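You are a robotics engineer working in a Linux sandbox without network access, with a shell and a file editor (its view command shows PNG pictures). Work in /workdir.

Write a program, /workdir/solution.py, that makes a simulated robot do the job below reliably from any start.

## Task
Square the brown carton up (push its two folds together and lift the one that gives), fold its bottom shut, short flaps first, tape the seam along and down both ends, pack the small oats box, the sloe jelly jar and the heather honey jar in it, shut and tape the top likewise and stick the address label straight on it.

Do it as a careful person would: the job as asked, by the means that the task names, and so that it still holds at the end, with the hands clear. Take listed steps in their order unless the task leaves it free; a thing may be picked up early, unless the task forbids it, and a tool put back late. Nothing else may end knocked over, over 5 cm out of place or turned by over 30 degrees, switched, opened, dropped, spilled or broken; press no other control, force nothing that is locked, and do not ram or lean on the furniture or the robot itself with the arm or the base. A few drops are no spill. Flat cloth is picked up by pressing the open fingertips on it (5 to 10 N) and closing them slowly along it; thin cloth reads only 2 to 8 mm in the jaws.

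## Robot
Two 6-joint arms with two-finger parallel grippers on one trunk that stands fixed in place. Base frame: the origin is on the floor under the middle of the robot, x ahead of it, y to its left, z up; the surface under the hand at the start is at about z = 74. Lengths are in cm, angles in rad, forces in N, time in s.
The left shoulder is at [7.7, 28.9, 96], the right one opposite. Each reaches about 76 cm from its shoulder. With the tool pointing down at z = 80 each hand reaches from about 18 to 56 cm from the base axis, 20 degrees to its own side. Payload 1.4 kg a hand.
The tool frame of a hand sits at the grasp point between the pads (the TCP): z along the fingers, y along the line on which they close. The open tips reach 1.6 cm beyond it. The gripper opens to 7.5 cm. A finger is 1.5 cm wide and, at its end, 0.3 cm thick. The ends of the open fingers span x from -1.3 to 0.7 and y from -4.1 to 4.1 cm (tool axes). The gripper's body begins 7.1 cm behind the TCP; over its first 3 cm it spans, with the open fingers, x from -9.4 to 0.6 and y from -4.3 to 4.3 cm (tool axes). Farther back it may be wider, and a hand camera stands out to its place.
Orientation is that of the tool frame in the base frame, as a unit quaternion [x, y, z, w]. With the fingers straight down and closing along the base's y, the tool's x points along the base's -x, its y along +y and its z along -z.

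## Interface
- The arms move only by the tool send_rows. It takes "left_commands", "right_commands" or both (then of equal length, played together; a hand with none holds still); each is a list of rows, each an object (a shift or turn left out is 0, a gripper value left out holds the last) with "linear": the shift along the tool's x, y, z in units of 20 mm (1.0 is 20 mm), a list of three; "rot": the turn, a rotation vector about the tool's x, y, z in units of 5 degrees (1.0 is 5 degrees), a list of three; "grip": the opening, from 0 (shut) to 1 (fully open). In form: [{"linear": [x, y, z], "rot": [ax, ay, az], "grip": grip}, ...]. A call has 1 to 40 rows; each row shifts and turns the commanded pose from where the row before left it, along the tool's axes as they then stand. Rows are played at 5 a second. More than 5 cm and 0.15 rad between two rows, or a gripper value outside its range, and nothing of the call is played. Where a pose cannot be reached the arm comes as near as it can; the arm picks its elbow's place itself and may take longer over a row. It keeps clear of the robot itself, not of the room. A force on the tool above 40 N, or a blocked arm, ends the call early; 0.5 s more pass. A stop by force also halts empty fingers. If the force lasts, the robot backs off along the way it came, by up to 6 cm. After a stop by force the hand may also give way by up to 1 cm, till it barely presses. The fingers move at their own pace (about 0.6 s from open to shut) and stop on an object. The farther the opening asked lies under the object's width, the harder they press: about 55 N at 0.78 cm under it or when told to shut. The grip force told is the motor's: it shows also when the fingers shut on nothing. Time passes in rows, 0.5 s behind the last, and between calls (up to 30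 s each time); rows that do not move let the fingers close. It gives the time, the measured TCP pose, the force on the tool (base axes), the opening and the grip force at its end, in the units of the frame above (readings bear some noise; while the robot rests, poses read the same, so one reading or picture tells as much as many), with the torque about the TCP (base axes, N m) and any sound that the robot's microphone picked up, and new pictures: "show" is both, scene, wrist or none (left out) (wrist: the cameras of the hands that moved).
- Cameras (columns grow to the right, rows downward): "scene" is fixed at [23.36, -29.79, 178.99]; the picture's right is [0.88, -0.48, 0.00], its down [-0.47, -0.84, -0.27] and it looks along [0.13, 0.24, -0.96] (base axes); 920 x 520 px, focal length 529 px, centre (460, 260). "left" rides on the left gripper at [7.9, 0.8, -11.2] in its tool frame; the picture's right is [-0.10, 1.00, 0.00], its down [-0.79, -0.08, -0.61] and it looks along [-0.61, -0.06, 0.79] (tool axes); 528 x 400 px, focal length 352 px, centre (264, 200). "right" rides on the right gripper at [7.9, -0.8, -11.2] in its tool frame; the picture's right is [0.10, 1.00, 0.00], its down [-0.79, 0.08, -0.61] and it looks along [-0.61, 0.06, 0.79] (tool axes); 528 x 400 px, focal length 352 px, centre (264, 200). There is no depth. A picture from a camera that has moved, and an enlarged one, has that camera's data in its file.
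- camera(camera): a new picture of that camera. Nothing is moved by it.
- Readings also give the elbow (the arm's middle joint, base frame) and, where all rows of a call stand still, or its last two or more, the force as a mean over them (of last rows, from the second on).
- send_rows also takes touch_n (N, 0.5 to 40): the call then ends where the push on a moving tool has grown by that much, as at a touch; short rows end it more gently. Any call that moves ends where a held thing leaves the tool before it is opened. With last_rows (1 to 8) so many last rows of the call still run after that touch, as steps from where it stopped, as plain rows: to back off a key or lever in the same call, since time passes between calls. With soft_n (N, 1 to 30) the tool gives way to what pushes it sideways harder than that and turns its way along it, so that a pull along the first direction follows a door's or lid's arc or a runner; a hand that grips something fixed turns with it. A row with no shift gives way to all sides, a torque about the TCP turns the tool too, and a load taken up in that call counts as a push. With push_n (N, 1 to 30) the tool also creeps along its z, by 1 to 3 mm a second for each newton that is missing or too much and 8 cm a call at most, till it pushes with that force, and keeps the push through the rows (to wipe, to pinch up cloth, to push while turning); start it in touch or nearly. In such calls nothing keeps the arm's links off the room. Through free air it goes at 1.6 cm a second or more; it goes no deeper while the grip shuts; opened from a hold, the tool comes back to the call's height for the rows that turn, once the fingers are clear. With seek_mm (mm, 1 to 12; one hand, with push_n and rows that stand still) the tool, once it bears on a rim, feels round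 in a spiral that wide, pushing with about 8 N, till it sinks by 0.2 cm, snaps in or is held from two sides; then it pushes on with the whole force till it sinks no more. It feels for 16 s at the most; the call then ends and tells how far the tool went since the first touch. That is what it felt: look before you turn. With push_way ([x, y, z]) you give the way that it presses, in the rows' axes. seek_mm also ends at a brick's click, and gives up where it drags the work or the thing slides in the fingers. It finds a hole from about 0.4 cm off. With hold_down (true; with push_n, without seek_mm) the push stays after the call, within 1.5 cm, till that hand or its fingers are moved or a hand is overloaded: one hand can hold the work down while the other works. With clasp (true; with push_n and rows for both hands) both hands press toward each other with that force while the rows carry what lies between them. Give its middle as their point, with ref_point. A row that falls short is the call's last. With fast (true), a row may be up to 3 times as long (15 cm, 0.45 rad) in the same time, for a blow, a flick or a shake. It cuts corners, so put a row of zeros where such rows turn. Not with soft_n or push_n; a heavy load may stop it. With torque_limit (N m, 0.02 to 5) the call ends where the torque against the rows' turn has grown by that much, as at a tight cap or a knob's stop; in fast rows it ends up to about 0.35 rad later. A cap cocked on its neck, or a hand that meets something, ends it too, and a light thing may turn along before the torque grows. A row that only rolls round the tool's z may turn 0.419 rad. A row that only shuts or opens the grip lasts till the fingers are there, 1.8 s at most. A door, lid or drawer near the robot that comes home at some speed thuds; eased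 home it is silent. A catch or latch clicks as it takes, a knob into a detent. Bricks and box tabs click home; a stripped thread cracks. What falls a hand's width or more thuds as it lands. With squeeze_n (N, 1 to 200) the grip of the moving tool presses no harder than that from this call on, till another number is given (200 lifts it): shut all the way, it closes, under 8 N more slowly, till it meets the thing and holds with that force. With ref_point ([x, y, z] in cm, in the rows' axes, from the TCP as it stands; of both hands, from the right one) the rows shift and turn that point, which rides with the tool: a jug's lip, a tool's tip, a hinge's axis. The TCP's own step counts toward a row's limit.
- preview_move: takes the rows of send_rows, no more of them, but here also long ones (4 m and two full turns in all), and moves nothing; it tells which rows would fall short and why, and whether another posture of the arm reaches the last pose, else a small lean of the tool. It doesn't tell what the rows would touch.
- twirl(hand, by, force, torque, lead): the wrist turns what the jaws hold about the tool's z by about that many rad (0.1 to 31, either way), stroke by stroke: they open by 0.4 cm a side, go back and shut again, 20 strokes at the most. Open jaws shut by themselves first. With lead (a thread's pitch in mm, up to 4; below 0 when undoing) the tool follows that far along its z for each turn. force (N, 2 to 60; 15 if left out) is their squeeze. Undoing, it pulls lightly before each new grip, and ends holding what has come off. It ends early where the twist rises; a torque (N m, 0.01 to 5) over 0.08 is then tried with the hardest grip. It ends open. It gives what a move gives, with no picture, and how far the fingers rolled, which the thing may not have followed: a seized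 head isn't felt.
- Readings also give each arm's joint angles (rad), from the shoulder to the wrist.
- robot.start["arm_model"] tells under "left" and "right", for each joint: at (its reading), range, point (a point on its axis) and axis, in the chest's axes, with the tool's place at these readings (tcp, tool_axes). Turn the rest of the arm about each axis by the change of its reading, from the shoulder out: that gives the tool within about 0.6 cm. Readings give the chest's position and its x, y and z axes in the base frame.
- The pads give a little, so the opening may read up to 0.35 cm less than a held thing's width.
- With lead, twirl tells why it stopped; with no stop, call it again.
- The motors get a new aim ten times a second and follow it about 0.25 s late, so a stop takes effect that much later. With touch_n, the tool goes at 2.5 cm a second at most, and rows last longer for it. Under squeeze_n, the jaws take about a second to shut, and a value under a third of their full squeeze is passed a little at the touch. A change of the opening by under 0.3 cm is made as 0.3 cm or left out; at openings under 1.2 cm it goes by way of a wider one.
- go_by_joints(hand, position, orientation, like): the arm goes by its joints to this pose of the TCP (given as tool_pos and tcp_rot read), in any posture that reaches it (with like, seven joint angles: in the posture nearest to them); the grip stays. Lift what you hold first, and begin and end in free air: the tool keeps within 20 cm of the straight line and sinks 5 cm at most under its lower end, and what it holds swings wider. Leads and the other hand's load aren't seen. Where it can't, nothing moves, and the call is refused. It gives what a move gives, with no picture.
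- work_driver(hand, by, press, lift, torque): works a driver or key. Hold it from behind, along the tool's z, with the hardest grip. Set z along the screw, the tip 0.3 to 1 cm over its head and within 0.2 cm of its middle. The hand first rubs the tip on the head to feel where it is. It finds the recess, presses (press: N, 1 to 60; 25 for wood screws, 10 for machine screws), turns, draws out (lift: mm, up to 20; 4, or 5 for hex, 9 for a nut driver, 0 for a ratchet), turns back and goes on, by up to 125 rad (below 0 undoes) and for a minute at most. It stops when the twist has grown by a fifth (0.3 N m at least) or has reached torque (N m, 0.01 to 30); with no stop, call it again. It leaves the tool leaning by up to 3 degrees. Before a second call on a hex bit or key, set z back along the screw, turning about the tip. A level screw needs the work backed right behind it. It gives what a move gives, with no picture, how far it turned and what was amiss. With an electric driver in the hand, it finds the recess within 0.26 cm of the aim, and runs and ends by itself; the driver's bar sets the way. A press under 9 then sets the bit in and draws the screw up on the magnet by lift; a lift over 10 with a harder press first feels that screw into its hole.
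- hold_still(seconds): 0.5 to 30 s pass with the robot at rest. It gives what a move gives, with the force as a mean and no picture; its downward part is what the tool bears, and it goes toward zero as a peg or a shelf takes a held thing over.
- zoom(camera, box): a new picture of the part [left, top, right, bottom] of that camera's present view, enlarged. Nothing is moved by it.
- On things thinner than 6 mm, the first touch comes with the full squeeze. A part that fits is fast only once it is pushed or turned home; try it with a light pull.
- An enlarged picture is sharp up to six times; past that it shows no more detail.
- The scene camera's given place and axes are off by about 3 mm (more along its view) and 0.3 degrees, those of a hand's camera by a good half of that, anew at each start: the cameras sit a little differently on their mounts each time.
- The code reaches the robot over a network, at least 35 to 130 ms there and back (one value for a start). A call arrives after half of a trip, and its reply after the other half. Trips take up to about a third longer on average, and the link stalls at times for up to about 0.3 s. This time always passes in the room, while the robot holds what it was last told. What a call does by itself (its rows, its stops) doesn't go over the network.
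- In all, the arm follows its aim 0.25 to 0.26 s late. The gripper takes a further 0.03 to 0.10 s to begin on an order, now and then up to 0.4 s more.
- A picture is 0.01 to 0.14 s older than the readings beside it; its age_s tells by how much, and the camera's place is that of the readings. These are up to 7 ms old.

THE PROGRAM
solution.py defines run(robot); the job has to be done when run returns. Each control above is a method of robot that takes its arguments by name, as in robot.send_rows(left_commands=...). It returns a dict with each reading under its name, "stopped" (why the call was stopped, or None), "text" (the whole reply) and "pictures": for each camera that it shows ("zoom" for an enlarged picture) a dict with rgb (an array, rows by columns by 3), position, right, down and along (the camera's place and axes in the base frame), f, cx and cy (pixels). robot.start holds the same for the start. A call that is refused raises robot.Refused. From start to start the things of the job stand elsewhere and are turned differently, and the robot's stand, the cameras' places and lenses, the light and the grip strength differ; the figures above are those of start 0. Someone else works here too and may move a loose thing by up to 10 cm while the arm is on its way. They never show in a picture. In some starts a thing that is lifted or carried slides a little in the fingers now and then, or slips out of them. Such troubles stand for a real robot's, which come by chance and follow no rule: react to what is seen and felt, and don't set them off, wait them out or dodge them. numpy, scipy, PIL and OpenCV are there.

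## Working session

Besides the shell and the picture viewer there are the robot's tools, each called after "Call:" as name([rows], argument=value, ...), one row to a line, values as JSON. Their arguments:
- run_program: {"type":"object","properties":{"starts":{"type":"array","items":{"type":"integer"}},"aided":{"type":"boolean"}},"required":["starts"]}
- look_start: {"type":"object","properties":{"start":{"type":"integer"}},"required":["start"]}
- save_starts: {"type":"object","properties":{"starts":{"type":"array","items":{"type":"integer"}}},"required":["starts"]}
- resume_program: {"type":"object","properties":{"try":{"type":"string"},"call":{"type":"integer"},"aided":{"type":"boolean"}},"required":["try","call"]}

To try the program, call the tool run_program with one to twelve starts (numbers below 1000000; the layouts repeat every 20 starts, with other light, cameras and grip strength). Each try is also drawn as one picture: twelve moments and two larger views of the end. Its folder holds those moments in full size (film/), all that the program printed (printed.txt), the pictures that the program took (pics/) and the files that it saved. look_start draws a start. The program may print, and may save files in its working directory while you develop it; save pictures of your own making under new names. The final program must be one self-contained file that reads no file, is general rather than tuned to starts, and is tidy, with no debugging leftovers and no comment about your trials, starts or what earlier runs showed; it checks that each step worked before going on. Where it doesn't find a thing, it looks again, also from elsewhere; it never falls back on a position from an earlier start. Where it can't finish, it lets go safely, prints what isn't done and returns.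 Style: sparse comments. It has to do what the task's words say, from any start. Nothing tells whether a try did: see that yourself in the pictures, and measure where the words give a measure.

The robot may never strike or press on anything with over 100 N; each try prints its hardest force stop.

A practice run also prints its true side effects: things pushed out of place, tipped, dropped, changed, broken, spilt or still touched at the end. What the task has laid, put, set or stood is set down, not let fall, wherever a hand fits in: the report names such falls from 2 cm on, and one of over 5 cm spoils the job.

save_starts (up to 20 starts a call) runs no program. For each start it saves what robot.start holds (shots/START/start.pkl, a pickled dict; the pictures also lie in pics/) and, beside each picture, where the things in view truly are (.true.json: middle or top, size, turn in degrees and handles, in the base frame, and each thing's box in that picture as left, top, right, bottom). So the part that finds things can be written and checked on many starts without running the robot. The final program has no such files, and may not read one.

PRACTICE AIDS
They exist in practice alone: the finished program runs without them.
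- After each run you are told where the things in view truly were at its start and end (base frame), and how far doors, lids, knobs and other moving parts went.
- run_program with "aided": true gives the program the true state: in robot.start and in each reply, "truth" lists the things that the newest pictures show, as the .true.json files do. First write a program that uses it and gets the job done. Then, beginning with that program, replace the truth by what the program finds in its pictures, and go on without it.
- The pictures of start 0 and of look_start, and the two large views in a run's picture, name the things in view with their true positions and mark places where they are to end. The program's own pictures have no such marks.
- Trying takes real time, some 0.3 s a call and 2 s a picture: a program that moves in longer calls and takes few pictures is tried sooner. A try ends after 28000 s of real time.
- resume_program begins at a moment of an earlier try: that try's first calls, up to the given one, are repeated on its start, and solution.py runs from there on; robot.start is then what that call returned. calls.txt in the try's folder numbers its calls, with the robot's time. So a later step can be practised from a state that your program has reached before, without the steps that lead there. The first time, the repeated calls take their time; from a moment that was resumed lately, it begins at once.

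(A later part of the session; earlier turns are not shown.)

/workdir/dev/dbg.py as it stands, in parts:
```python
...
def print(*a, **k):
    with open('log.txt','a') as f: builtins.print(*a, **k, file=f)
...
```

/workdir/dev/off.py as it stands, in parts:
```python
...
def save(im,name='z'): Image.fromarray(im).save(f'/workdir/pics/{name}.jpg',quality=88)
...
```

```bash
cd /workdir/dev; cp ../solution.py final_ok_166.py; cmp ../solution.py ../runs/166_start302/solution.py && echo same; cat s_carry.py | cut -c1-210
```

```text
same


# ---------------------------------------------------------------- carrying things

GOODS = {"oats": vec(9, 5, 3.6), "sloe": vec(5.2, 5.2, 6.2), "honey": vec(5.2, 5.2, 6.2)}
JARS = "sloe", "honey"
ROLLER, WHEEL, WEIGHT = vec(22.9, -3.35, 2.9), 1.25, vec(11, 1, 2.9)
ROLL = disc((12.8, 2.6, 2.9), 10.7, 4.8)
GRIP = pose((4.5, 0, 2.0), axes(vec(math.sin(rad(18)), 0, -math.cos(rad(18))), x=X))
# Where the wrist can't turn as far as the handle lies, the jaws turn the gun the rest of the way.
GUN_HOLDS = [(k / 12, pose(GRIP[:3, 3], turn(Z, rad(k)) @ GRIP[:3, :3])) for k in range(0, 29, 4)]
GUN = vec((-4.5, 0, 2.9, 1.7), (-1.5, 0, 2.9, 1.7), (12.8, 2.6, 2.9, 3.0),
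          *[(12.8 + 3.3 * math.cos(a), 2.6 + 3.3 * math.sin(a), w, 2.1) for a in np.radians(np.arange(0, 360, 45)) for w in (1.7, 4.1)],
          *[(u, v, w, 1.3) for u, v in ((23.2, -3.35), (20.5, -1.5), (18, -2.5)) for w in (1.2, 4.6)])
OATS, POT = vec(*[(x, y, 1.8, 2.0) for x in (-2.9, 0, 2.9) for y in (-0.8, 0.8)]), vec((0, 0, 2.2, 2.7), (0, 0, 4.0, 2.7))
# The balls that a thing fills, its widths in the jaws, the squeeze, its weight and where that acts.
LOADS = {"oats": (OATS, GOODS["oats"], 15, 1.5, 1.8 * Z), "gun": (GUN, (12.4, 2.4, 3.6), 200, 5.0, WEIGHT),
         **dict.fromkeys(JARS, (POT, (4.9, 4.9, 6.2), 25, 1.5, 3 * Z))}


def holding(name, tilt, roll=0):
    """The tool's pose in the frame of one of the goods."""
    return tip((0, 0, GOODS[name][2] - 2.3), turn(X, rad(roll)) @ turn(Y, rad(tilt)) @ DOWN, vec(-0.5, 0, 1.4))


def width_in(name, hold):
    return LOADS[name][1][np.abs(hold[:3, 1]).argmax()]


def turns_of(name):
    return [pose(R=turn(Z, rad(k))) for k in {"oats": (0, 180), "gun": (0,)}.get(name, range(0, 360, 15))]


class Carrier(Folder):
    def grasp(self, hand, name, x, holds, blocks):
        """Of (cost, hold) pairs, the best for the thing at x: its room, its turn about the thing and the hold."""
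        variants = []
        for (cost, hold), spin in itertools.product(holds, turns_of(name)):
            T = on_table(x) @ spin @ hold
            tried = sum(gap(T, F)[0] < 2.5 and gap(T, F)[1] < 0.2 for F in self.missed)
            variants.append((cost + abs(solve(hand, T)[0][5]) / 4 + tried, [T, backed(T, 3.5, 1.5)], spin, hold))
        room, (_, _, spin, hold) = pick(hand, variants, blocks, opening=OPENING if name in GOODS else 6.0)
        return room, spin, hold

    def bear(self, hand, name, hold):
        cloud, _, _, weight, centre = LOADS[name]
        self.held[hand] = name, hold
        self.load[hand], self.weight[hand] = np.column_stack([apply(inv(hold), cloud[:, :3]), cloud[:, 3]]), [(weight * Z, apply(inv(hold), centre))]

    def unload(self, hand):
        self.held[hand], self.load[hand], self.weight[hand] = None, (), ()

    def take(self, hand, name, holds, true_hold=None):
        """Picks a thing up. A `true_hold` is what the shutting jaws turn it to."""
        for _ in range(4):
            before = self.places[name]
            room, spin, hold = self.grasp(hand, name, before, holds, self.around(name) + self.carton.blocks())
            print('   take', name, round(room, 1))  #D
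            self.travel(**{hand: ease(hand, backed(on_table(before) @ spin @ hold, 4, 3))}, grips={hand: OPENING})
            self.find(name, hand)
            x = self.places[name]
            x[2] = before[2] + (wrap(x[2] - before[2], math.pi if name == "oats" else 2 * math.pi) if len(turns_of(name)) < 3 else 0)
            if math.dist(x[:2], before[:2]) < 2 and abs(x[2] - before[2]) < 0.2:
                break
        else:
            raise Amiss(f"the {name} does not lie still")
        if name not in self.lost:
            self.homes[name] = x
        self.grip(hand, name, on_table(x) @ spin @ hold, hold if true_hold is None else true_hold)

    def grip(self, hand, name, T, hold):
        self.go(hand, ease(hand, backed(T, 3.5, 1.5)), speed=10)
        self.settle(hand, ease(hand, backed(T, 3.5, 1.5)), tries=1)
        self.go(hand, pose(T[:3, 3] - backed(T, 3.2, 1.3)[:3, 3]) @ self.aim[hand], speed=8)
        self.missed.append(T)
        if self.miss(hand, T)[2] < -2:
            raise Amiss(f"the hand does not get down to the {name}")
        self.settle(hand, T)
        self.jaws(hand, 0, squeeze_n=LOADS[name][2])
        show(self, 'gripped', (hand,))  #D
        if abs(self.width(hand) - width_in(name, hold)) > 0.8:
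            raise Amiss(f"the {name} is not in the jaws")
        self.taken, self.missed = self.at(hand), []
        self.bear(hand, name, hold)
        self.things.pop(name), self.places.pop(name, None)
        self.go(hand, [self.bearing(hand, T), self.bearing(hand, ease(hand, backed(T, 0, 5)))], speed=8)

    def check_hold(self, hand):
        """Sees how the thing sits in the jaws now. Tells how far it has slid, or None if that is unclear."""
        name, hold = self.held[hand]
        layer, parts = LOOKS[name][:2]
        views, tool = [self.view(hand)], self.at(hand)
        guesses = [(0, (1.3, 0.25, 0.8, 0.025, 0.08, 0.025))]
        if name == "gun":
            layer, parts = "brown", HANDLE + ROLL + slab(ROLLER, (2.4, 2.4, 4.8))
            views += self.views_of(apply(tool @ inv(hold), ROLLER), 36, [OTHER[hand]])
            guesses = [(0, (1.3, 0.25, 0.8, 0.025, 0.12, 0.025))] + [(far, (3, 1, 2, 0.2, 0.3, 0.2)) for far in (5, 9)]
        slid = lambda x: pose(x[:3], Rotation.from_rotvec(x[3:]).as_matrix()) @ inv(hold)
        for far, spread in guesses:
            x, _, share = fit(views, lambda x: [(tool @ slid(x) @ frame, size) for frame, size in parts], np.r_[far * hold[0, :3], 0, 0, 0],
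                              spread, layer, (4, 4, 3, 2, 1.2, 0.7, 0.4) if far else (2.5, 2, 1.2, 0.7, 0.4))
            print('   in hand', name, x[:3], np.degrees(x[3:]).round(1), round(share, 2))  #D
            if share > 0.25:
                self.bear(hand, name, inv(slid(x)))
                return np.linalg.norm(x[:3])
        return None

    def put(self, hand, x):
        """Sets what the hand holds down on the table."""
        name, hold = self.held[hand]
        self.travel(**{hand: ease(hand, backed(on_table(x) @ hold, 0, 7))})
        self.check_hold(hand)
        self.lower(hand, on_table(x))
        self.note(name, vec(*x))
        self.find(name, hand)

    def lower(self, hand, place):
        T = ease(hand, place @ self.held[hand][1])
        self.go(hand, self.bearing(hand, backed(T, 0, 1.5)), speed=7)
        self.settle(hand, backed(T, 0, 1.5), tries=1)
        self.shift(hand, -1.8 * Z, speed=4)
        self.go(hand, backed(T, 0, -0.3), speed=4)
        self.jaws(hand, min(OPENING, self.width(hand) + 3))
        self.unload(hand)
        self.go(hand, [ease(hand, backed(T, 4, -3 * T[2, 2]))], speed=10)
```

```bash
cd /workdir/dev; cat s_pack.py | cut -c1-210; ls ../runs/166_start312 ../runs/166_start312/film; ls ../runs/166_start312/pics/*.png | wc -l
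```

```text
# ---------------------------------------------------------------- packing

BERTHS = {"oats": (1.5, 4.2), "sloe": (6.6, -3.4), "honey": (-0.4, -3.4)}
FLOOR = -4.5


def stowing(carton, name, blocks):
    """For the best holds that get the thing to its berth: the cost, and the berth with the lean that keeps the hand off the flaps."""
    (a, b), found = BERTHS[name], []
    for tilt in (0, -8, -16, -24, -32):
        variants, hold = [], holding(name, tilt)
        for lean in (6, 9, 12, 15, 18):
            berth = carton.T @ pose((a, b, FLOOR + GOODS[name][1] / 2 * math.sin(rad(lean))), turn(X, math.copysign(rad(lean), b)))
            variants.append((lean / 60, [berth @ pose(d * Z) @ hold for d in (0, 3, 6)], berth))
        room, (cost, _, berth) = pick("left", variants, blocks + carton.blocks(), opening=5.0)
        found.append((abs(tilt) / 90 + cost + 1 - room, hold, berth))
    return [f for f in found if f[0] < min(f[0] for f in found) + 0.4]


def any_hold(name, rolls=None):
    rolls = rolls or ((0, 8, -8) if name == "oats" else (0, 8, -8, 15, -15))
    return [(abs(tilt) / 40 + abs(roll) / 10, holding(name, tilt, roll)) for tilt in (0, -16, 16, -32, 30, -45) for roll in rolls]


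class Packer(Turner):
    def in_way(self, name, x, swept, carton):
        """By how much a thing at x lacks room: from the carton's way, or for the hand that is to pack it."""
        lack = 1.5 - clearance(swept, [block(*part) for part in lay(x, LOOKS[name][3])])
        if lack > 0:
            return lack
        holds = [(cost, hold) for cost, hold, _ in self.holds[name]]
        return 1.0 - self.grasp("left", name, x, holds, self.around(name) + carton.blocks())[0]

    def fetch(self, name, cramped):
        """Draws a box that lies too far off to where the hand has more room to take it, if there is such a place."""
        x, blocks = self.places[name], self.around(name) + self.carton.blocks()
        ways = []
        for far, k in itertools.product(np.arange(6, 25, 1.5), np.radians(np.arange(140, 221, 10))):
            places = [x + s * far * heading(k) for s in np.linspace(0, 1, 4)]
            room = min(clearance(np.column_stack([apply(on_table(p), OATS[:, :3]), OATS[:, 3]]), blocks) for p in places[1:])
            if room > 0:
                ways.append((min(room, self.grasp("left", name, places[-1], any_hold(name, [0]), blocks)[0]) - far / 30, places))
        room, places = max(ways, key=lambda way: way[0], default=(cramped, None))
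        if room < cramped + 0.7:
            return False
        out = unit(places[0] - places[-1])
        hook = out * (1.2 + min(GOODS[name][:2] / 2 / np.abs(turn(Z, -x[2]) @ out + 1e-6)[:2])) + (TABLE + GOODS[name][2] - 0.3) * Z
        self.draw("left", [p * [1, 1, 0] + hook for p in places], blocks, 4.5)
        self.find(name, "left", places[-1])
        return True

    def draw(self, hand, points, blocks, press):
        """Takes the fingertips, hooked over a thing's far edge, through these points."""
        variants = [(tilt / 30, [tip(p, turn(Z, SIDE[hand] * rad(yaw)) @ turn(Y, -rad(tilt)) @ DOWN @ turn(Z, rad(roll))) for p in points])
                    for yaw in range(-60, 51, 10) for tilt in (30, 40, 50, 56, 62, 68) for roll in (90, -90)]
        room, (_, way) = pick(hand, variants, blocks)
        print('   draw', points[0], points[-1], round(room, 1), way[0][:3,2].round(2))  #D
        if room < -2:
            raise Amiss("it lies out of reach")
        self.travel(**{hand: ease(hand, backed(way[0], 0, 3))}, grips={hand: 0})
        self.settle(hand, ease(hand, backed(way[0], 0, 3)), tries=1)
        self.slide(hand, way, press)

    def make_room(self, flat):
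        """Sets goods aside that are in the way of the work, or where they could not be packed from."""
        carton = standing(self.dock, FACING, UPRIGHT).but(left=-0.5, right=-0.5)
        self.holds = {name: stowing(carton, name, self.fixed()) for name in GOODS}
        swept = [flat.but(blend(self.carton.T, flat.T, s)).cloud() for s in (0.3, 0.65, 1)] if flat is not self.carton else []
        swept += [balls("left", opening_hands(flat, self.fixed(), self.edge)[1])[:-LINKS]]
        swept += [vec((*p, TABLE + 4, 15)) for p in (self.bench, self.dock, (self.bench + flat.wall("front")[0][:2]) / 2)]
        swept = np.vstack(swept)
        waiting = list(GOODS)
        while waiting:
            grasps = {name: self.grasp("left", name, self.places[name], any_hold(name), self.around(name) + self.carton.blocks()) for name in waiting}
            name = max(waiting, key=lambda name: min(1.0, grasps[name][0]) + self.places[name][1] / 100)
            waiting.remove(name)
            x, (room, _, hold) = self.places[name], grasps[name]
            if self.in_way(name, x, swept, carton) <= 0:
                continue
            places = [vec(*p) for p in itertools.product(np.arange(max(22, self.edge + 5), 62, 2.5), np.arange(5, self.end - 4, 2.5))]
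            if room < -0.3 and name == "oats" and self.fetch(name, room):
                return False
            for p in sorted(places, key=lambda p: math.dist(p, x[:2]) + math.dist(p, (34, 24))):
                if clearance(vec((*p, TABLE + 3, 7.0)), self.around(name) + self.carton.blocks()) < 0:
                    continue
                turns = [vec(*p, k) for k in np.radians(np.arange(-180, 180, 20))]
                room, (_, _, goal) = pick("left", [(abs(solve("left", on_table(t) @ hold)[0][5]), [on_table(t) @ hold], t) for t in turns], self.around(name), opening=OPENING)
                if room > 1 and self.in_way(name, goal, swept, carton) <= 0:
                    print('   move', name, x, goal)  #D
                    self.take("left", name, [(0, hold)])
                    self.put("left", goal)
                    break
            else: print('   ! no place for', name)  #D
        return True

    def stow(self, name):
        options = stowing(self.carton, name, self.around(name))
        self.take("left", name, [(cost, hold) for cost, hold, _ in options])
        cost, hold, berth = next(o for o in options if o[1] is self.held["left"][1])
        berth = inv(self.carton.T) @ berth
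        down = lambda shift, hold: [ease("left", self.carton.T @ pose(shift) @ berth @ pose(d * Z) @ hold, inv(hold)[:3, 3]) for d in (18.5, 14, 10, 7, 3, 0)]
        self.travel(left=down(0 * Z, hold)[0])
        print('   stow', name, round(cost, 1))  #D
        for a, b in ((0, 0), (-0.8, 0.6), (0.8, 0.6), (-1.5, -0.6)):
            self.check_hold("left")
            self.look(hands=["right"], loose=1.0, bend=0.02)
            way = down(vec(a, b * np.sign(berth[1, 3]), 0), self.held["left"][1])
            self.go("left", [self.bearing("left", W) for W in way[:4]], speed=8)
            for now, then in zip(way[3:], way[4:]):
                self.settle("left", now, tries=1)
                self.go("left", then @ inv(now) @ self.aim["left"], speed=5)
            self.shift("left", -0.7 * Z, speed=4)
            short = self.at("left")[2, 3] - way[-1][2, 3]
            print('   short of the floor', round(short, 2), self.miss('left', way[-1]))  #D
            if PEEK: self.peek()  #D
            if short < 1.0:
                self.go("left", self.at("left"), grip=self.width("left") + 1.3, rest=2)
                self.unload("left")
                return self.go("left", way[-2:0:-1], speed=10)
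            self.go("left", [self.bearing("left", W) for W in way[-2::-1]], speed=10)
        raise Amiss(f"the {name} does not go down into the carton")
../runs/166_start312:
calls.txt
film
film.png
pics
printed.txt
solution.py

../runs/166_start312/film:
00_0s.png
01_30s.png
02_68s.png
03_93s.png
04_128s.png
05_214s.png
06_282s.png
07_398s.png
08_496s.png
09_626s.png
10_873s.png
11_929s.png
281
```

```bash
cd /workdir; cmp solution.py dev/final_ok_166.py && echo same; ls runs | tail -20; wc -l solution.py
```

```text
same
165_start206
165_start207
165_start209
165_start211
165_start213
165_start215
165_start217
165_start218
166_start301
166_start302
166_start304
166_start305
166_start306
166_start308
166_start310
166_start312
166_start314
166_start316
166_start317
166_start319
2554 solution.py
```

```bash
cd /workdir/runs/166_start312; ls; ls film; cat printed.txt | head -80; wc -l calls.txt
```

```text
calls.txt
film
film.png
pics
printed.txt
solution.py
00_0s.png
01_30s.png
02_68s.png
03_93s.png
04_128s.png
05_214s.png
06_282s.png
07_398s.png
08_496s.png
09_626s.png
10_873s.png
11_929s.png
Next: find the things.
Next: make room.
Try 1 failed: stopped in row 1 (left hand): the held thing left the tool; the commanded pose is now the measured one.
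Try 2 failed: it did not work.
Try 3 failed: the hand does not get down to the oats.
Try 4 failed: the hand does not get down to the oats.
Try 5 failed: the hand does not get down to the oats.
Next: open the carton.
Next: stand it up.
Next: square it.
Next: fold the bottom's short flaps.
Next: fold and tape the bottom's long flaps.
Next: turn the carton round.
Next: tape the bottom down its other end.
Next: lay it on its side.
Next: stand it on its bottom.
Next: bend its flaps out.
Next: pack the oats.
Try 1 failed: the hand does not get down to the oats.
Try 2 failed: the hand does not get down to the oats.
Try 3 failed: the hand does not get down to the oats.
Try 4 failed: the hand does not get down to the oats.
Try 5 failed: the hand does not get down to the oats.
Try 6 failed: the hand does not get down to the oats.
Try 7 failed: the hand does not get down to the oats.
Try 8 failed: the hand does not get down to the oats.
Could not pack the oats: the hand does not get down to the oats.
Not done: pack the oats; pack the sloe; pack the honey; fold the top's short flaps; fold and tape the top's long flaps; turn the carton round; tape the top down its other end; stick the label on
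620 calls.txt
```

View /workdir/runs/166_start312/film.png

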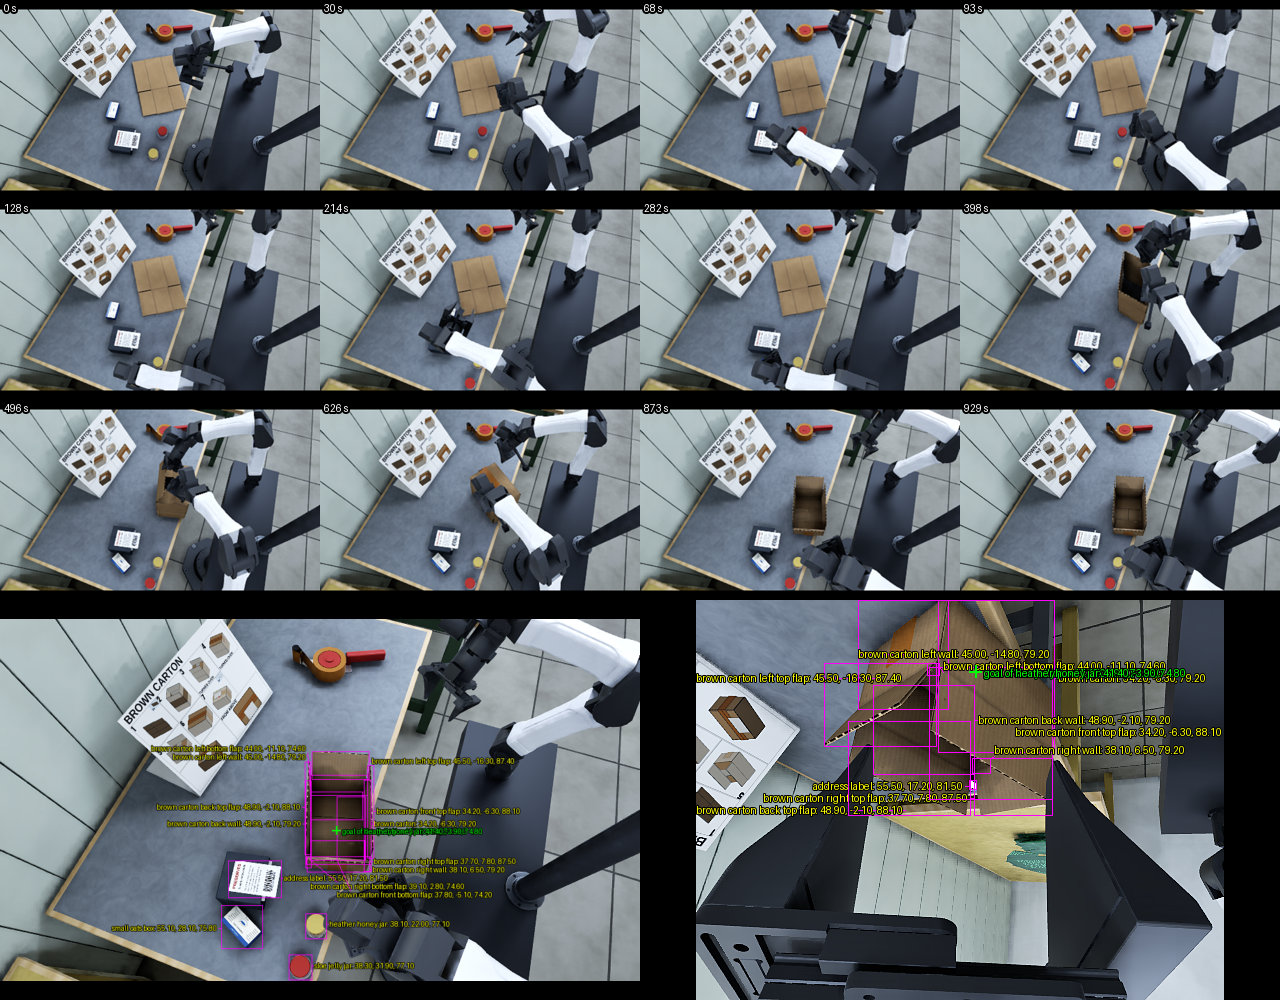

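```bash
cd /workdir/runs/166_start312; head -120 calls.txt | cut -c1-200; ls pics | head -60
```

```text
1 2.9 s send_rows
2 3.0 s camera
3 3.2 s camera
4 3.4 s camera
5 7.5 s send_rows
6 7.7 s camera
7 7.8 s camera
8 13.2 s send_rows
9 13.3 s camera
10 13.5 s camera
11 21.3 s send_rows
12 21.4 s camera
13 21.6 s camera
14 30.0 s send_rows
15 30.1 s camera
16 30.3 s camera
17 35.5 s send_rows
18 35.6 s camera
19 35.8 s camera
20 37.3 s send_rows
21 37.5 s zoom
22 37.7 s camera
23 37.8 s camera
24 41.6 s zoom
25 41.8 s camera
26 41.9 s camera
27 46.9 s send_rows
28 47.0 s zoom
29 47.2 s camera
30 51.5 s send_rows
31 51.6 s zoom
32 51.8 s camera
33 52.9 s send_rows
34 53.0 s zoom
35 53.2 s camera
36 54.3 s send_rows
37 55.1 s send_rows
38 56.4 s send_rows
39 57.2 s send_rows
40 59.6 s send_rows
41 61.2 s send_rows
42 68.4 s send_rows
43 68.5 s camera
44 70.0 s send_rows
45 70.8 s send_rows
46 72.0 s send_rows
47 72.8 s send_rows
48 74.0 s send_rows
49 75.5 s send_rows
50 75.6 s zoom
51 75.8 s camera
52 77.4 s send_rows
53 77.6 s zoom
54 77.7 s camera
55 78.8 s send_rows
56 79.6 s send_rows
57 80.9 s send_rows
58 81.7 s send_rows
59 83.9 s send_rows
60 85.5 s send_rows
61 86.8 s send_rows
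62 88.0 s send_rows
63 89.7 s send_rows
64 93.5 s send_rows
65 96.8 s send_rows
66 97.0 s zoom
67 97.2 s camera
68 103.0 s send_rows
69 103.1 s zoom
70 103.3 s camera
71 106.2 s zoom
72 106.4 s camera
73 106.6 s zoom
74 106.9 s zoom
75 107.0 s camera
76 107.2 s zoom
77 107.4 s camera
78 114.8 s send_rows
79 114.9 s zoom
80 115.1 s camera
81 116.2 s send_rows
82 117.0 s send_rows
83 118.2 s send_rows
84 119.0 s send_rows
85 121.3 s send_rows
86 122.9 s send_rows
87 125.2 s send_rows
88 125.4 s camera
89 126.8 s send_rows
90 127.7 s send_rows
91 128.9 s send_rows
92 129.7 s send_rows
93 130.9 s send_rows
94 132.4 s send_rows
95 132.5 s zoom
96 132.7 s camera
97 137.9 s send_rows
98 138.8 s send_rows
99 141.2 s send_rows
100 144.4 s send_rows
101 145.3 s send_rows
102 147.5 s send_rows
103 147.6 s zoom
104 147.8 s camera
105 148.0 s zoom
106 148.2 s camera
107 148.4 s camera
108 148.6 s zoom
109 148.8 s camera
110 149.0 s zoom
111 149.2 s zoom
112 169.6 s send_rows
113 169.8 s zoom
114 170.0 s camera
115 171.2 s send_rows
116 172.0 s send_rows
117 173.3 s send_rows
118 174.3 s send_rows
119 176.0 s send_rows
120 179.4 s send_rows
000_left.json
000_left.png
000_right.json
000_right.png
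000_scene.json
000_scene.png
002_scene.json
002_scene.png
003_left.json
003_left.png
004_right.json
004_right.png
006_left.json
006_left.png
007_right.json
007_right.png
010_left.json
010_left.png
011_right.json
011_right.png
014_left.json
014_left.png
015_right.json
015_right.png
018_left.json
018_left.png
019_right.json
019_right.png
022_left.json
022_left.png
023_right.json
023_right.png
025_zoom.json
025_zoom.png
026_left.json
026_left.png
027_right.json
027_right.png
028_zoom.json
028_zoom.png
030_left.json
030_left.png
031_right.json
031_right.png
034_zoom.json
034_zoom.png
035_left.json
035_left.png
037_zoom.json
037_zoom.png
038_left.json
038_left.png
041_zoom.json
041_zoom.png
042_left.json
042_left.png
052_left.json
052_left.png
060_zoom.json
060_zoom.png
```

```bash
cd /workdir/dev; cat s_pack.py
```

```text
# ---------------------------------------------------------------- packing

BERTHS = {"oats": (1.5, 4.2), "sloe": (6.6, -3.4), "honey": (-0.4, -3.4)}
FLOOR = -4.5


def stowing(carton, name, blocks):
    """For the best holds that get the thing to its berth: the cost, and the berth with the lean that keeps the hand off the flaps."""
    (a, b), found = BERTHS[name], []
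    for tilt in (0, -8, -16, -24, -32):
        variants, hold = [], holding(name, tilt)
        for lean in (6, 9, 12, 15, 18):
            berth = carton.T @ pose((a, b, FLOOR + GOODS[name][1] / 2 * math.sin(rad(lean))), turn(X, math.copysign(rad(lean), b)))
            variants.append((lean / 60, [berth @ pose(d * Z) @ hold for d in (0, 3, 6)], berth))
        room, (cost, _, berth) = pick("left", variants, blocks + carton.blocks(), opening=5.0)
        found.append((abs(tilt) / 90 + cost + 1 - room, hold, berth))
    return [f for f in found if f[0] < min(f[0] for f in found) + 0.4]


def any_hold(name, rolls=None):
    rolls = rolls or ((0, 8, -8) if name == "oats" else (0, 8, -8, 15, -15))
    return [(abs(tilt) / 40 + abs(roll) / 10, holding(name, tilt, roll)) for tilt in (0, -16, 16, -32, 30, -45) for roll in rolls]


class Packer(Turner):
    def in_way(self, name, x, swept, carton):
        """By how much a thing at x lacks room: from the carton's way, or for the hand that is to pack it."""
        lack = 1.5 - clearance(swept, [block(*part) for part in lay(x, LOOKS[name][3])])
        if lack > 0:
            return lack
        holds = [(cost, hold) for cost, hold, _ in self.holds[name]]
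        return 1.0 - self.grasp("left", name, x, holds, self.around(name) + carton.blocks())[0]

    def fetch(self, name, cramped):
        """Draws a box that lies too far off to where the hand has more room to take it, if there is such a place."""
        x, blocks = self.places[name], self.around(name) + self.carton.blocks()
        ways = []
        for far, k in itertools.product(np.arange(6, 25, 1.5), np.radians(np.arange(140, 221, 10))):
            places = [x + s * far * heading(k) for s in np.linspace(0, 1, 4)]
            room = min(clearance(np.column_stack([apply(on_table(p), OATS[:, :3]), OATS[:, 3]]), blocks) for p in places[1:])
            if room > 0:
                ways.append((min(room, self.grasp("left", name, places[-1], any_hold(name, [0]), blocks)[0]) - far / 30, places))
        room, places = max(ways, key=lambda way: way[0], default=(cramped, None))
        if room < cramped + 0.7:
            return False
        out = unit(places[0] - places[-1])
        hook = out * (1.2 + min(GOODS[name][:2] / 2 / np.abs(turn(Z, -x[2]) @ out + 1e-6)[:2])) + (TABLE + GOODS[name][2] - 0.3) * Z
        self.draw("left", [p * [1, 1, 0] + hook for p in places], blocks, 4.5)
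        self.find(name, "left", places[-1])
        return True

    def draw(self, hand, points, blocks, press):
        """Takes the fingertips, hooked over a thing's far edge, through these points."""
        variants = [(tilt / 30, [tip(p, turn(Z, SIDE[hand] * rad(yaw)) @ turn(Y, -rad(tilt)) @ DOWN @ turn(Z, rad(roll))) for p in points])
                    for yaw in range(-60, 51, 10) for tilt in (30, 40, 50, 56, 62, 68) for roll in (90, -90)]
        room, (_, way) = pick(hand, variants, blocks)
        print('   draw', points[0], points[-1], round(room, 1), way[0][:3,2].round(2))  #D
        if room < -2:
            raise Amiss("it lies out of reach")
        self.travel(**{hand: ease(hand, backed(way[0], 0, 3))}, grips={hand: 0})
        self.settle(hand, ease(hand, backed(way[0], 0, 3)), tries=1)
        self.slide(hand, way, press)

    def make_room(self, flat):
        """Sets goods aside that are in the way of the work, or where they could not be packed from."""
        carton = standing(self.dock, FACING, UPRIGHT).but(left=-0.5, right=-0.5)
        self.holds = {name: stowing(carton, name, self.fixed()) for name in GOODS}
        swept = [flat.but(blend(self.carton.T, flat.T, s)).cloud() for s in (0.3, 0.65, 1)] if flat is not self.carton else []
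        swept += [balls("left", opening_hands(flat, self.fixed(), self.edge)[1])[:-LINKS]]
        swept += [vec((*p, TABLE + 4, 15)) for p in (self.bench, self.dock, (self.bench + flat.wall("front")[0][:2]) / 2)]
        swept = np.vstack(swept)
        waiting = list(GOODS)
        while waiting:
            grasps = {name: self.grasp("left", name, self.places[name], any_hold(name), self.around(name) + self.carton.blocks()) for name in waiting}
            name = max(waiting, key=lambda name: min(1.0, grasps[name][0]) + self.places[name][1] / 100)
            waiting.remove(name)
            x, (room, _, hold) = self.places[name], grasps[name]
            if self.in_way(name, x, swept, carton) <= 0:
                continue
            places = [vec(*p) for p in itertools.product(np.arange(max(22, self.edge + 5), 62, 2.5), np.arange(5, self.end - 4, 2.5))]
            if room < -0.3 and name == "oats" and self.fetch(name, room):
                return False
            for p in sorted(places, key=lambda p: math.dist(p, x[:2]) + math.dist(p, (34, 24))):
                if clearance(vec((*p, TABLE + 3, 7.0)), self.around(name) + self.carton.blocks()) < 0:
                    continue
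                turns = [vec(*p, k) for k in np.radians(np.arange(-180, 180, 20))]
                room, (_, _, goal) = pick("left", [(abs(solve("left", on_table(t) @ hold)[0][5]), [on_table(t) @ hold], t) for t in turns], self.around(name), opening=OPENING)
                if room > 1 and self.in_way(name, goal, swept, carton) <= 0:
                    print('   move', name, x, goal)  #D
                    self.take("left", name, [(0, hold)])
                    self.put("left", goal)
                    break
            else: print('   ! no place for', name)  #D
        return True

    def stow(self, name):
        options = stowing(self.carton, name, self.around(name))
        self.take("left", name, [(cost, hold) for cost, hold, _ in options])
        cost, hold, berth = next(o for o in options if o[1] is self.held["left"][1])
        berth = inv(self.carton.T) @ berth
        down = lambda shift, hold: [ease("left", self.carton.T @ pose(shift) @ berth @ pose(d * Z) @ hold, inv(hold)[:3, 3]) for d in (18.5, 14, 10, 7, 3, 0)]
        self.travel(left=down(0 * Z, hold)[0])
        print('   stow', name, round(cost, 1))  #D
        for a, b in ((0, 0), (-0.8, 0.6), (0.8, 0.6), (-1.5, -0.6)):
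            self.check_hold("left")
            self.look(hands=["right"], loose=1.0, bend=0.02)
            way = down(vec(a, b * np.sign(berth[1, 3]), 0), self.held["left"][1])
            self.go("left", [self.bearing("left", W) for W in way[:4]], speed=8)
            for now, then in zip(way[3:], way[4:]):
                self.settle("left", now, tries=1)
                self.go("left", then @ inv(now) @ self.aim["left"], speed=5)
            self.shift("left", -0.7 * Z, speed=4)
            short = self.at("left")[2, 3] - way[-1][2, 3]
            print('   short of the floor', round(short, 2), self.miss('left', way[-1]))  #D
            if PEEK: self.peek()  #D
            if short < 1.0:
                self.go("left", self.at("left"), grip=self.width("left") + 1.3, rest=2)
                self.unload("left")
                return self.go("left", way[-2:0:-1], speed=10)
            self.go("left", [self.bearing("left", W) for W in way[-2::-1]], speed=10)
        raise Amiss(f"the {name} does not go down into the carton")
```

```bash
cd /workdir/runs; python3 - <<'E'
from PIL import Image, ImageDraw
import glob
ims=[]
for s in (302,305,308,310,312,314,316,317,319,301,304,306):
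    f=sorted(glob.glob(f'166_start{s}/film/*.png'))[-1]
    im=Image.open(f).convert('RGB'); 
    print(s,f,im.size)
    im=im.crop((130,0,650,im.size[1])) if im.size[0]>700 else im
    im=im.resize((480,int(480*im.size[1]/im.size[0])))
    ImageDraw.Draw(im).text((4,4),str(s),fill=(255,255,0))
    ims.append(im)
w,h=ims[0].size
G=Image.new('RGB',(w*4,h*3))
for i,im in enumerate(ims): G.paste(im,((i%4)*w,(i//4)*h))
G.save('/workdir/pics/ends166.jpg',quality=90)
E
sed -n 120,215p 166_start312/calls.txt | grep -v -e zoom -e camera | tr '\n' ';'; ls 166_start312/pics | grep png | sed -n 30,80p | tr '\n' ' '
```

```text
302 166_start302/film/11_1072s.png (640, 400)
305 166_start305/film/11_1318s.png (640, 400)
308 166_start308/film/11_1177s.png (640, 400)
310 166_start310/film/11_1319s.png (640, 400)
312 166_start312/film/11_929s.png (640, 400)
314 166_start314/film/11_1076s.png (640, 400)
316 166_start316/film/11_1143s.png (640, 400)
317 166_start317/film/11_1124s.png (640, 400)
319 166_start319/film/11_1100s.png (640, 400)
301 166_start301/film/11_1115s.png (640, 400)
304 166_start304/film/11_1057s.png (640, 400)
306 166_start306/film/11_1059s.png (640, 400)
120 179.4 s send_rows;128 183.8 s send_rows;131 203.0 s send_rows;134 204.5 s send_rows;135 205.4 s send_rows;136 206.8 s send_rows;137 208.0 s send_rows;138 209.7 s send_rows;139 213.0 s send_rows;147 217.6 s send_rows;150 235.8 s send_rows;153 237.4 s send_rows;154 238.3 s send_rows;155 239.7 s send_rows;156 240.9 s send_rows;157 242.3 s send_rows;158 245.7 s send_rows;166 250.2 s send_rows;169 262.5 s send_rows;172 264.6 s send_rows;175 267.0 s send_rows;176 267.8 s send_rows;177 269.1 s send_rows;178 269.9 s send_rows;179 270.7 s send_rows;180 273.4 s send_rows;181 275.5 s send_rows;182 281.9 s send_rows;184 283.5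 s send_rows;185 284.5 s send_rows;186 285.7 s send_rows;187 286.8 s send_rows;188 288.0 s send_rows;189 289.4 s send_rows;195 295.7 s send_rows;196 299.8 s send_rows;200 302.7 s send_rows;201 306.3 s send_rows;202 307.1 s send_rows;203 309.2 s send_rows;204 315.2 s send_rows;208 317.8 s send_rows;209 321.9 s send_rows;213 324.5 s send_rows;214 326.6 s send_rows;215 327.5 s send_rows;060_zoom.png 061_left.png 063_zoom.png 064_left.png 079_zoom.png 080_left.png 083_zoom.png 084_left.png 085_zoom.png 086_right.png 087_zoom.png 088_zoom.png 089_left.png 090_zoom.png 091_left.png 094_zoom.png 095_left.png 104_left.png 112_zoom.png 113_left.png 122_zoom.png 123_left.png 124_zoom.png 125_left.png 126_right.png 127_zoom.png 128_left.png 129_zoom.png 130_zoom.png 133_zoom.png 134_left.png 142_zoom.png 143_left.png 144_right.png 145_zoom.png 146_left.png 147_zoom.png 148_zoom.png 150_zoom.png 151_left.png 154_zoom.png 155_left.png 162_zoom.png 163_left.png 164_right.png 165_zoom.png 167_left.png 168_zoom.png 169_zoom.png 171_zoom.png 172_left.png 
```

View /workdir/pics/ends166.jpg

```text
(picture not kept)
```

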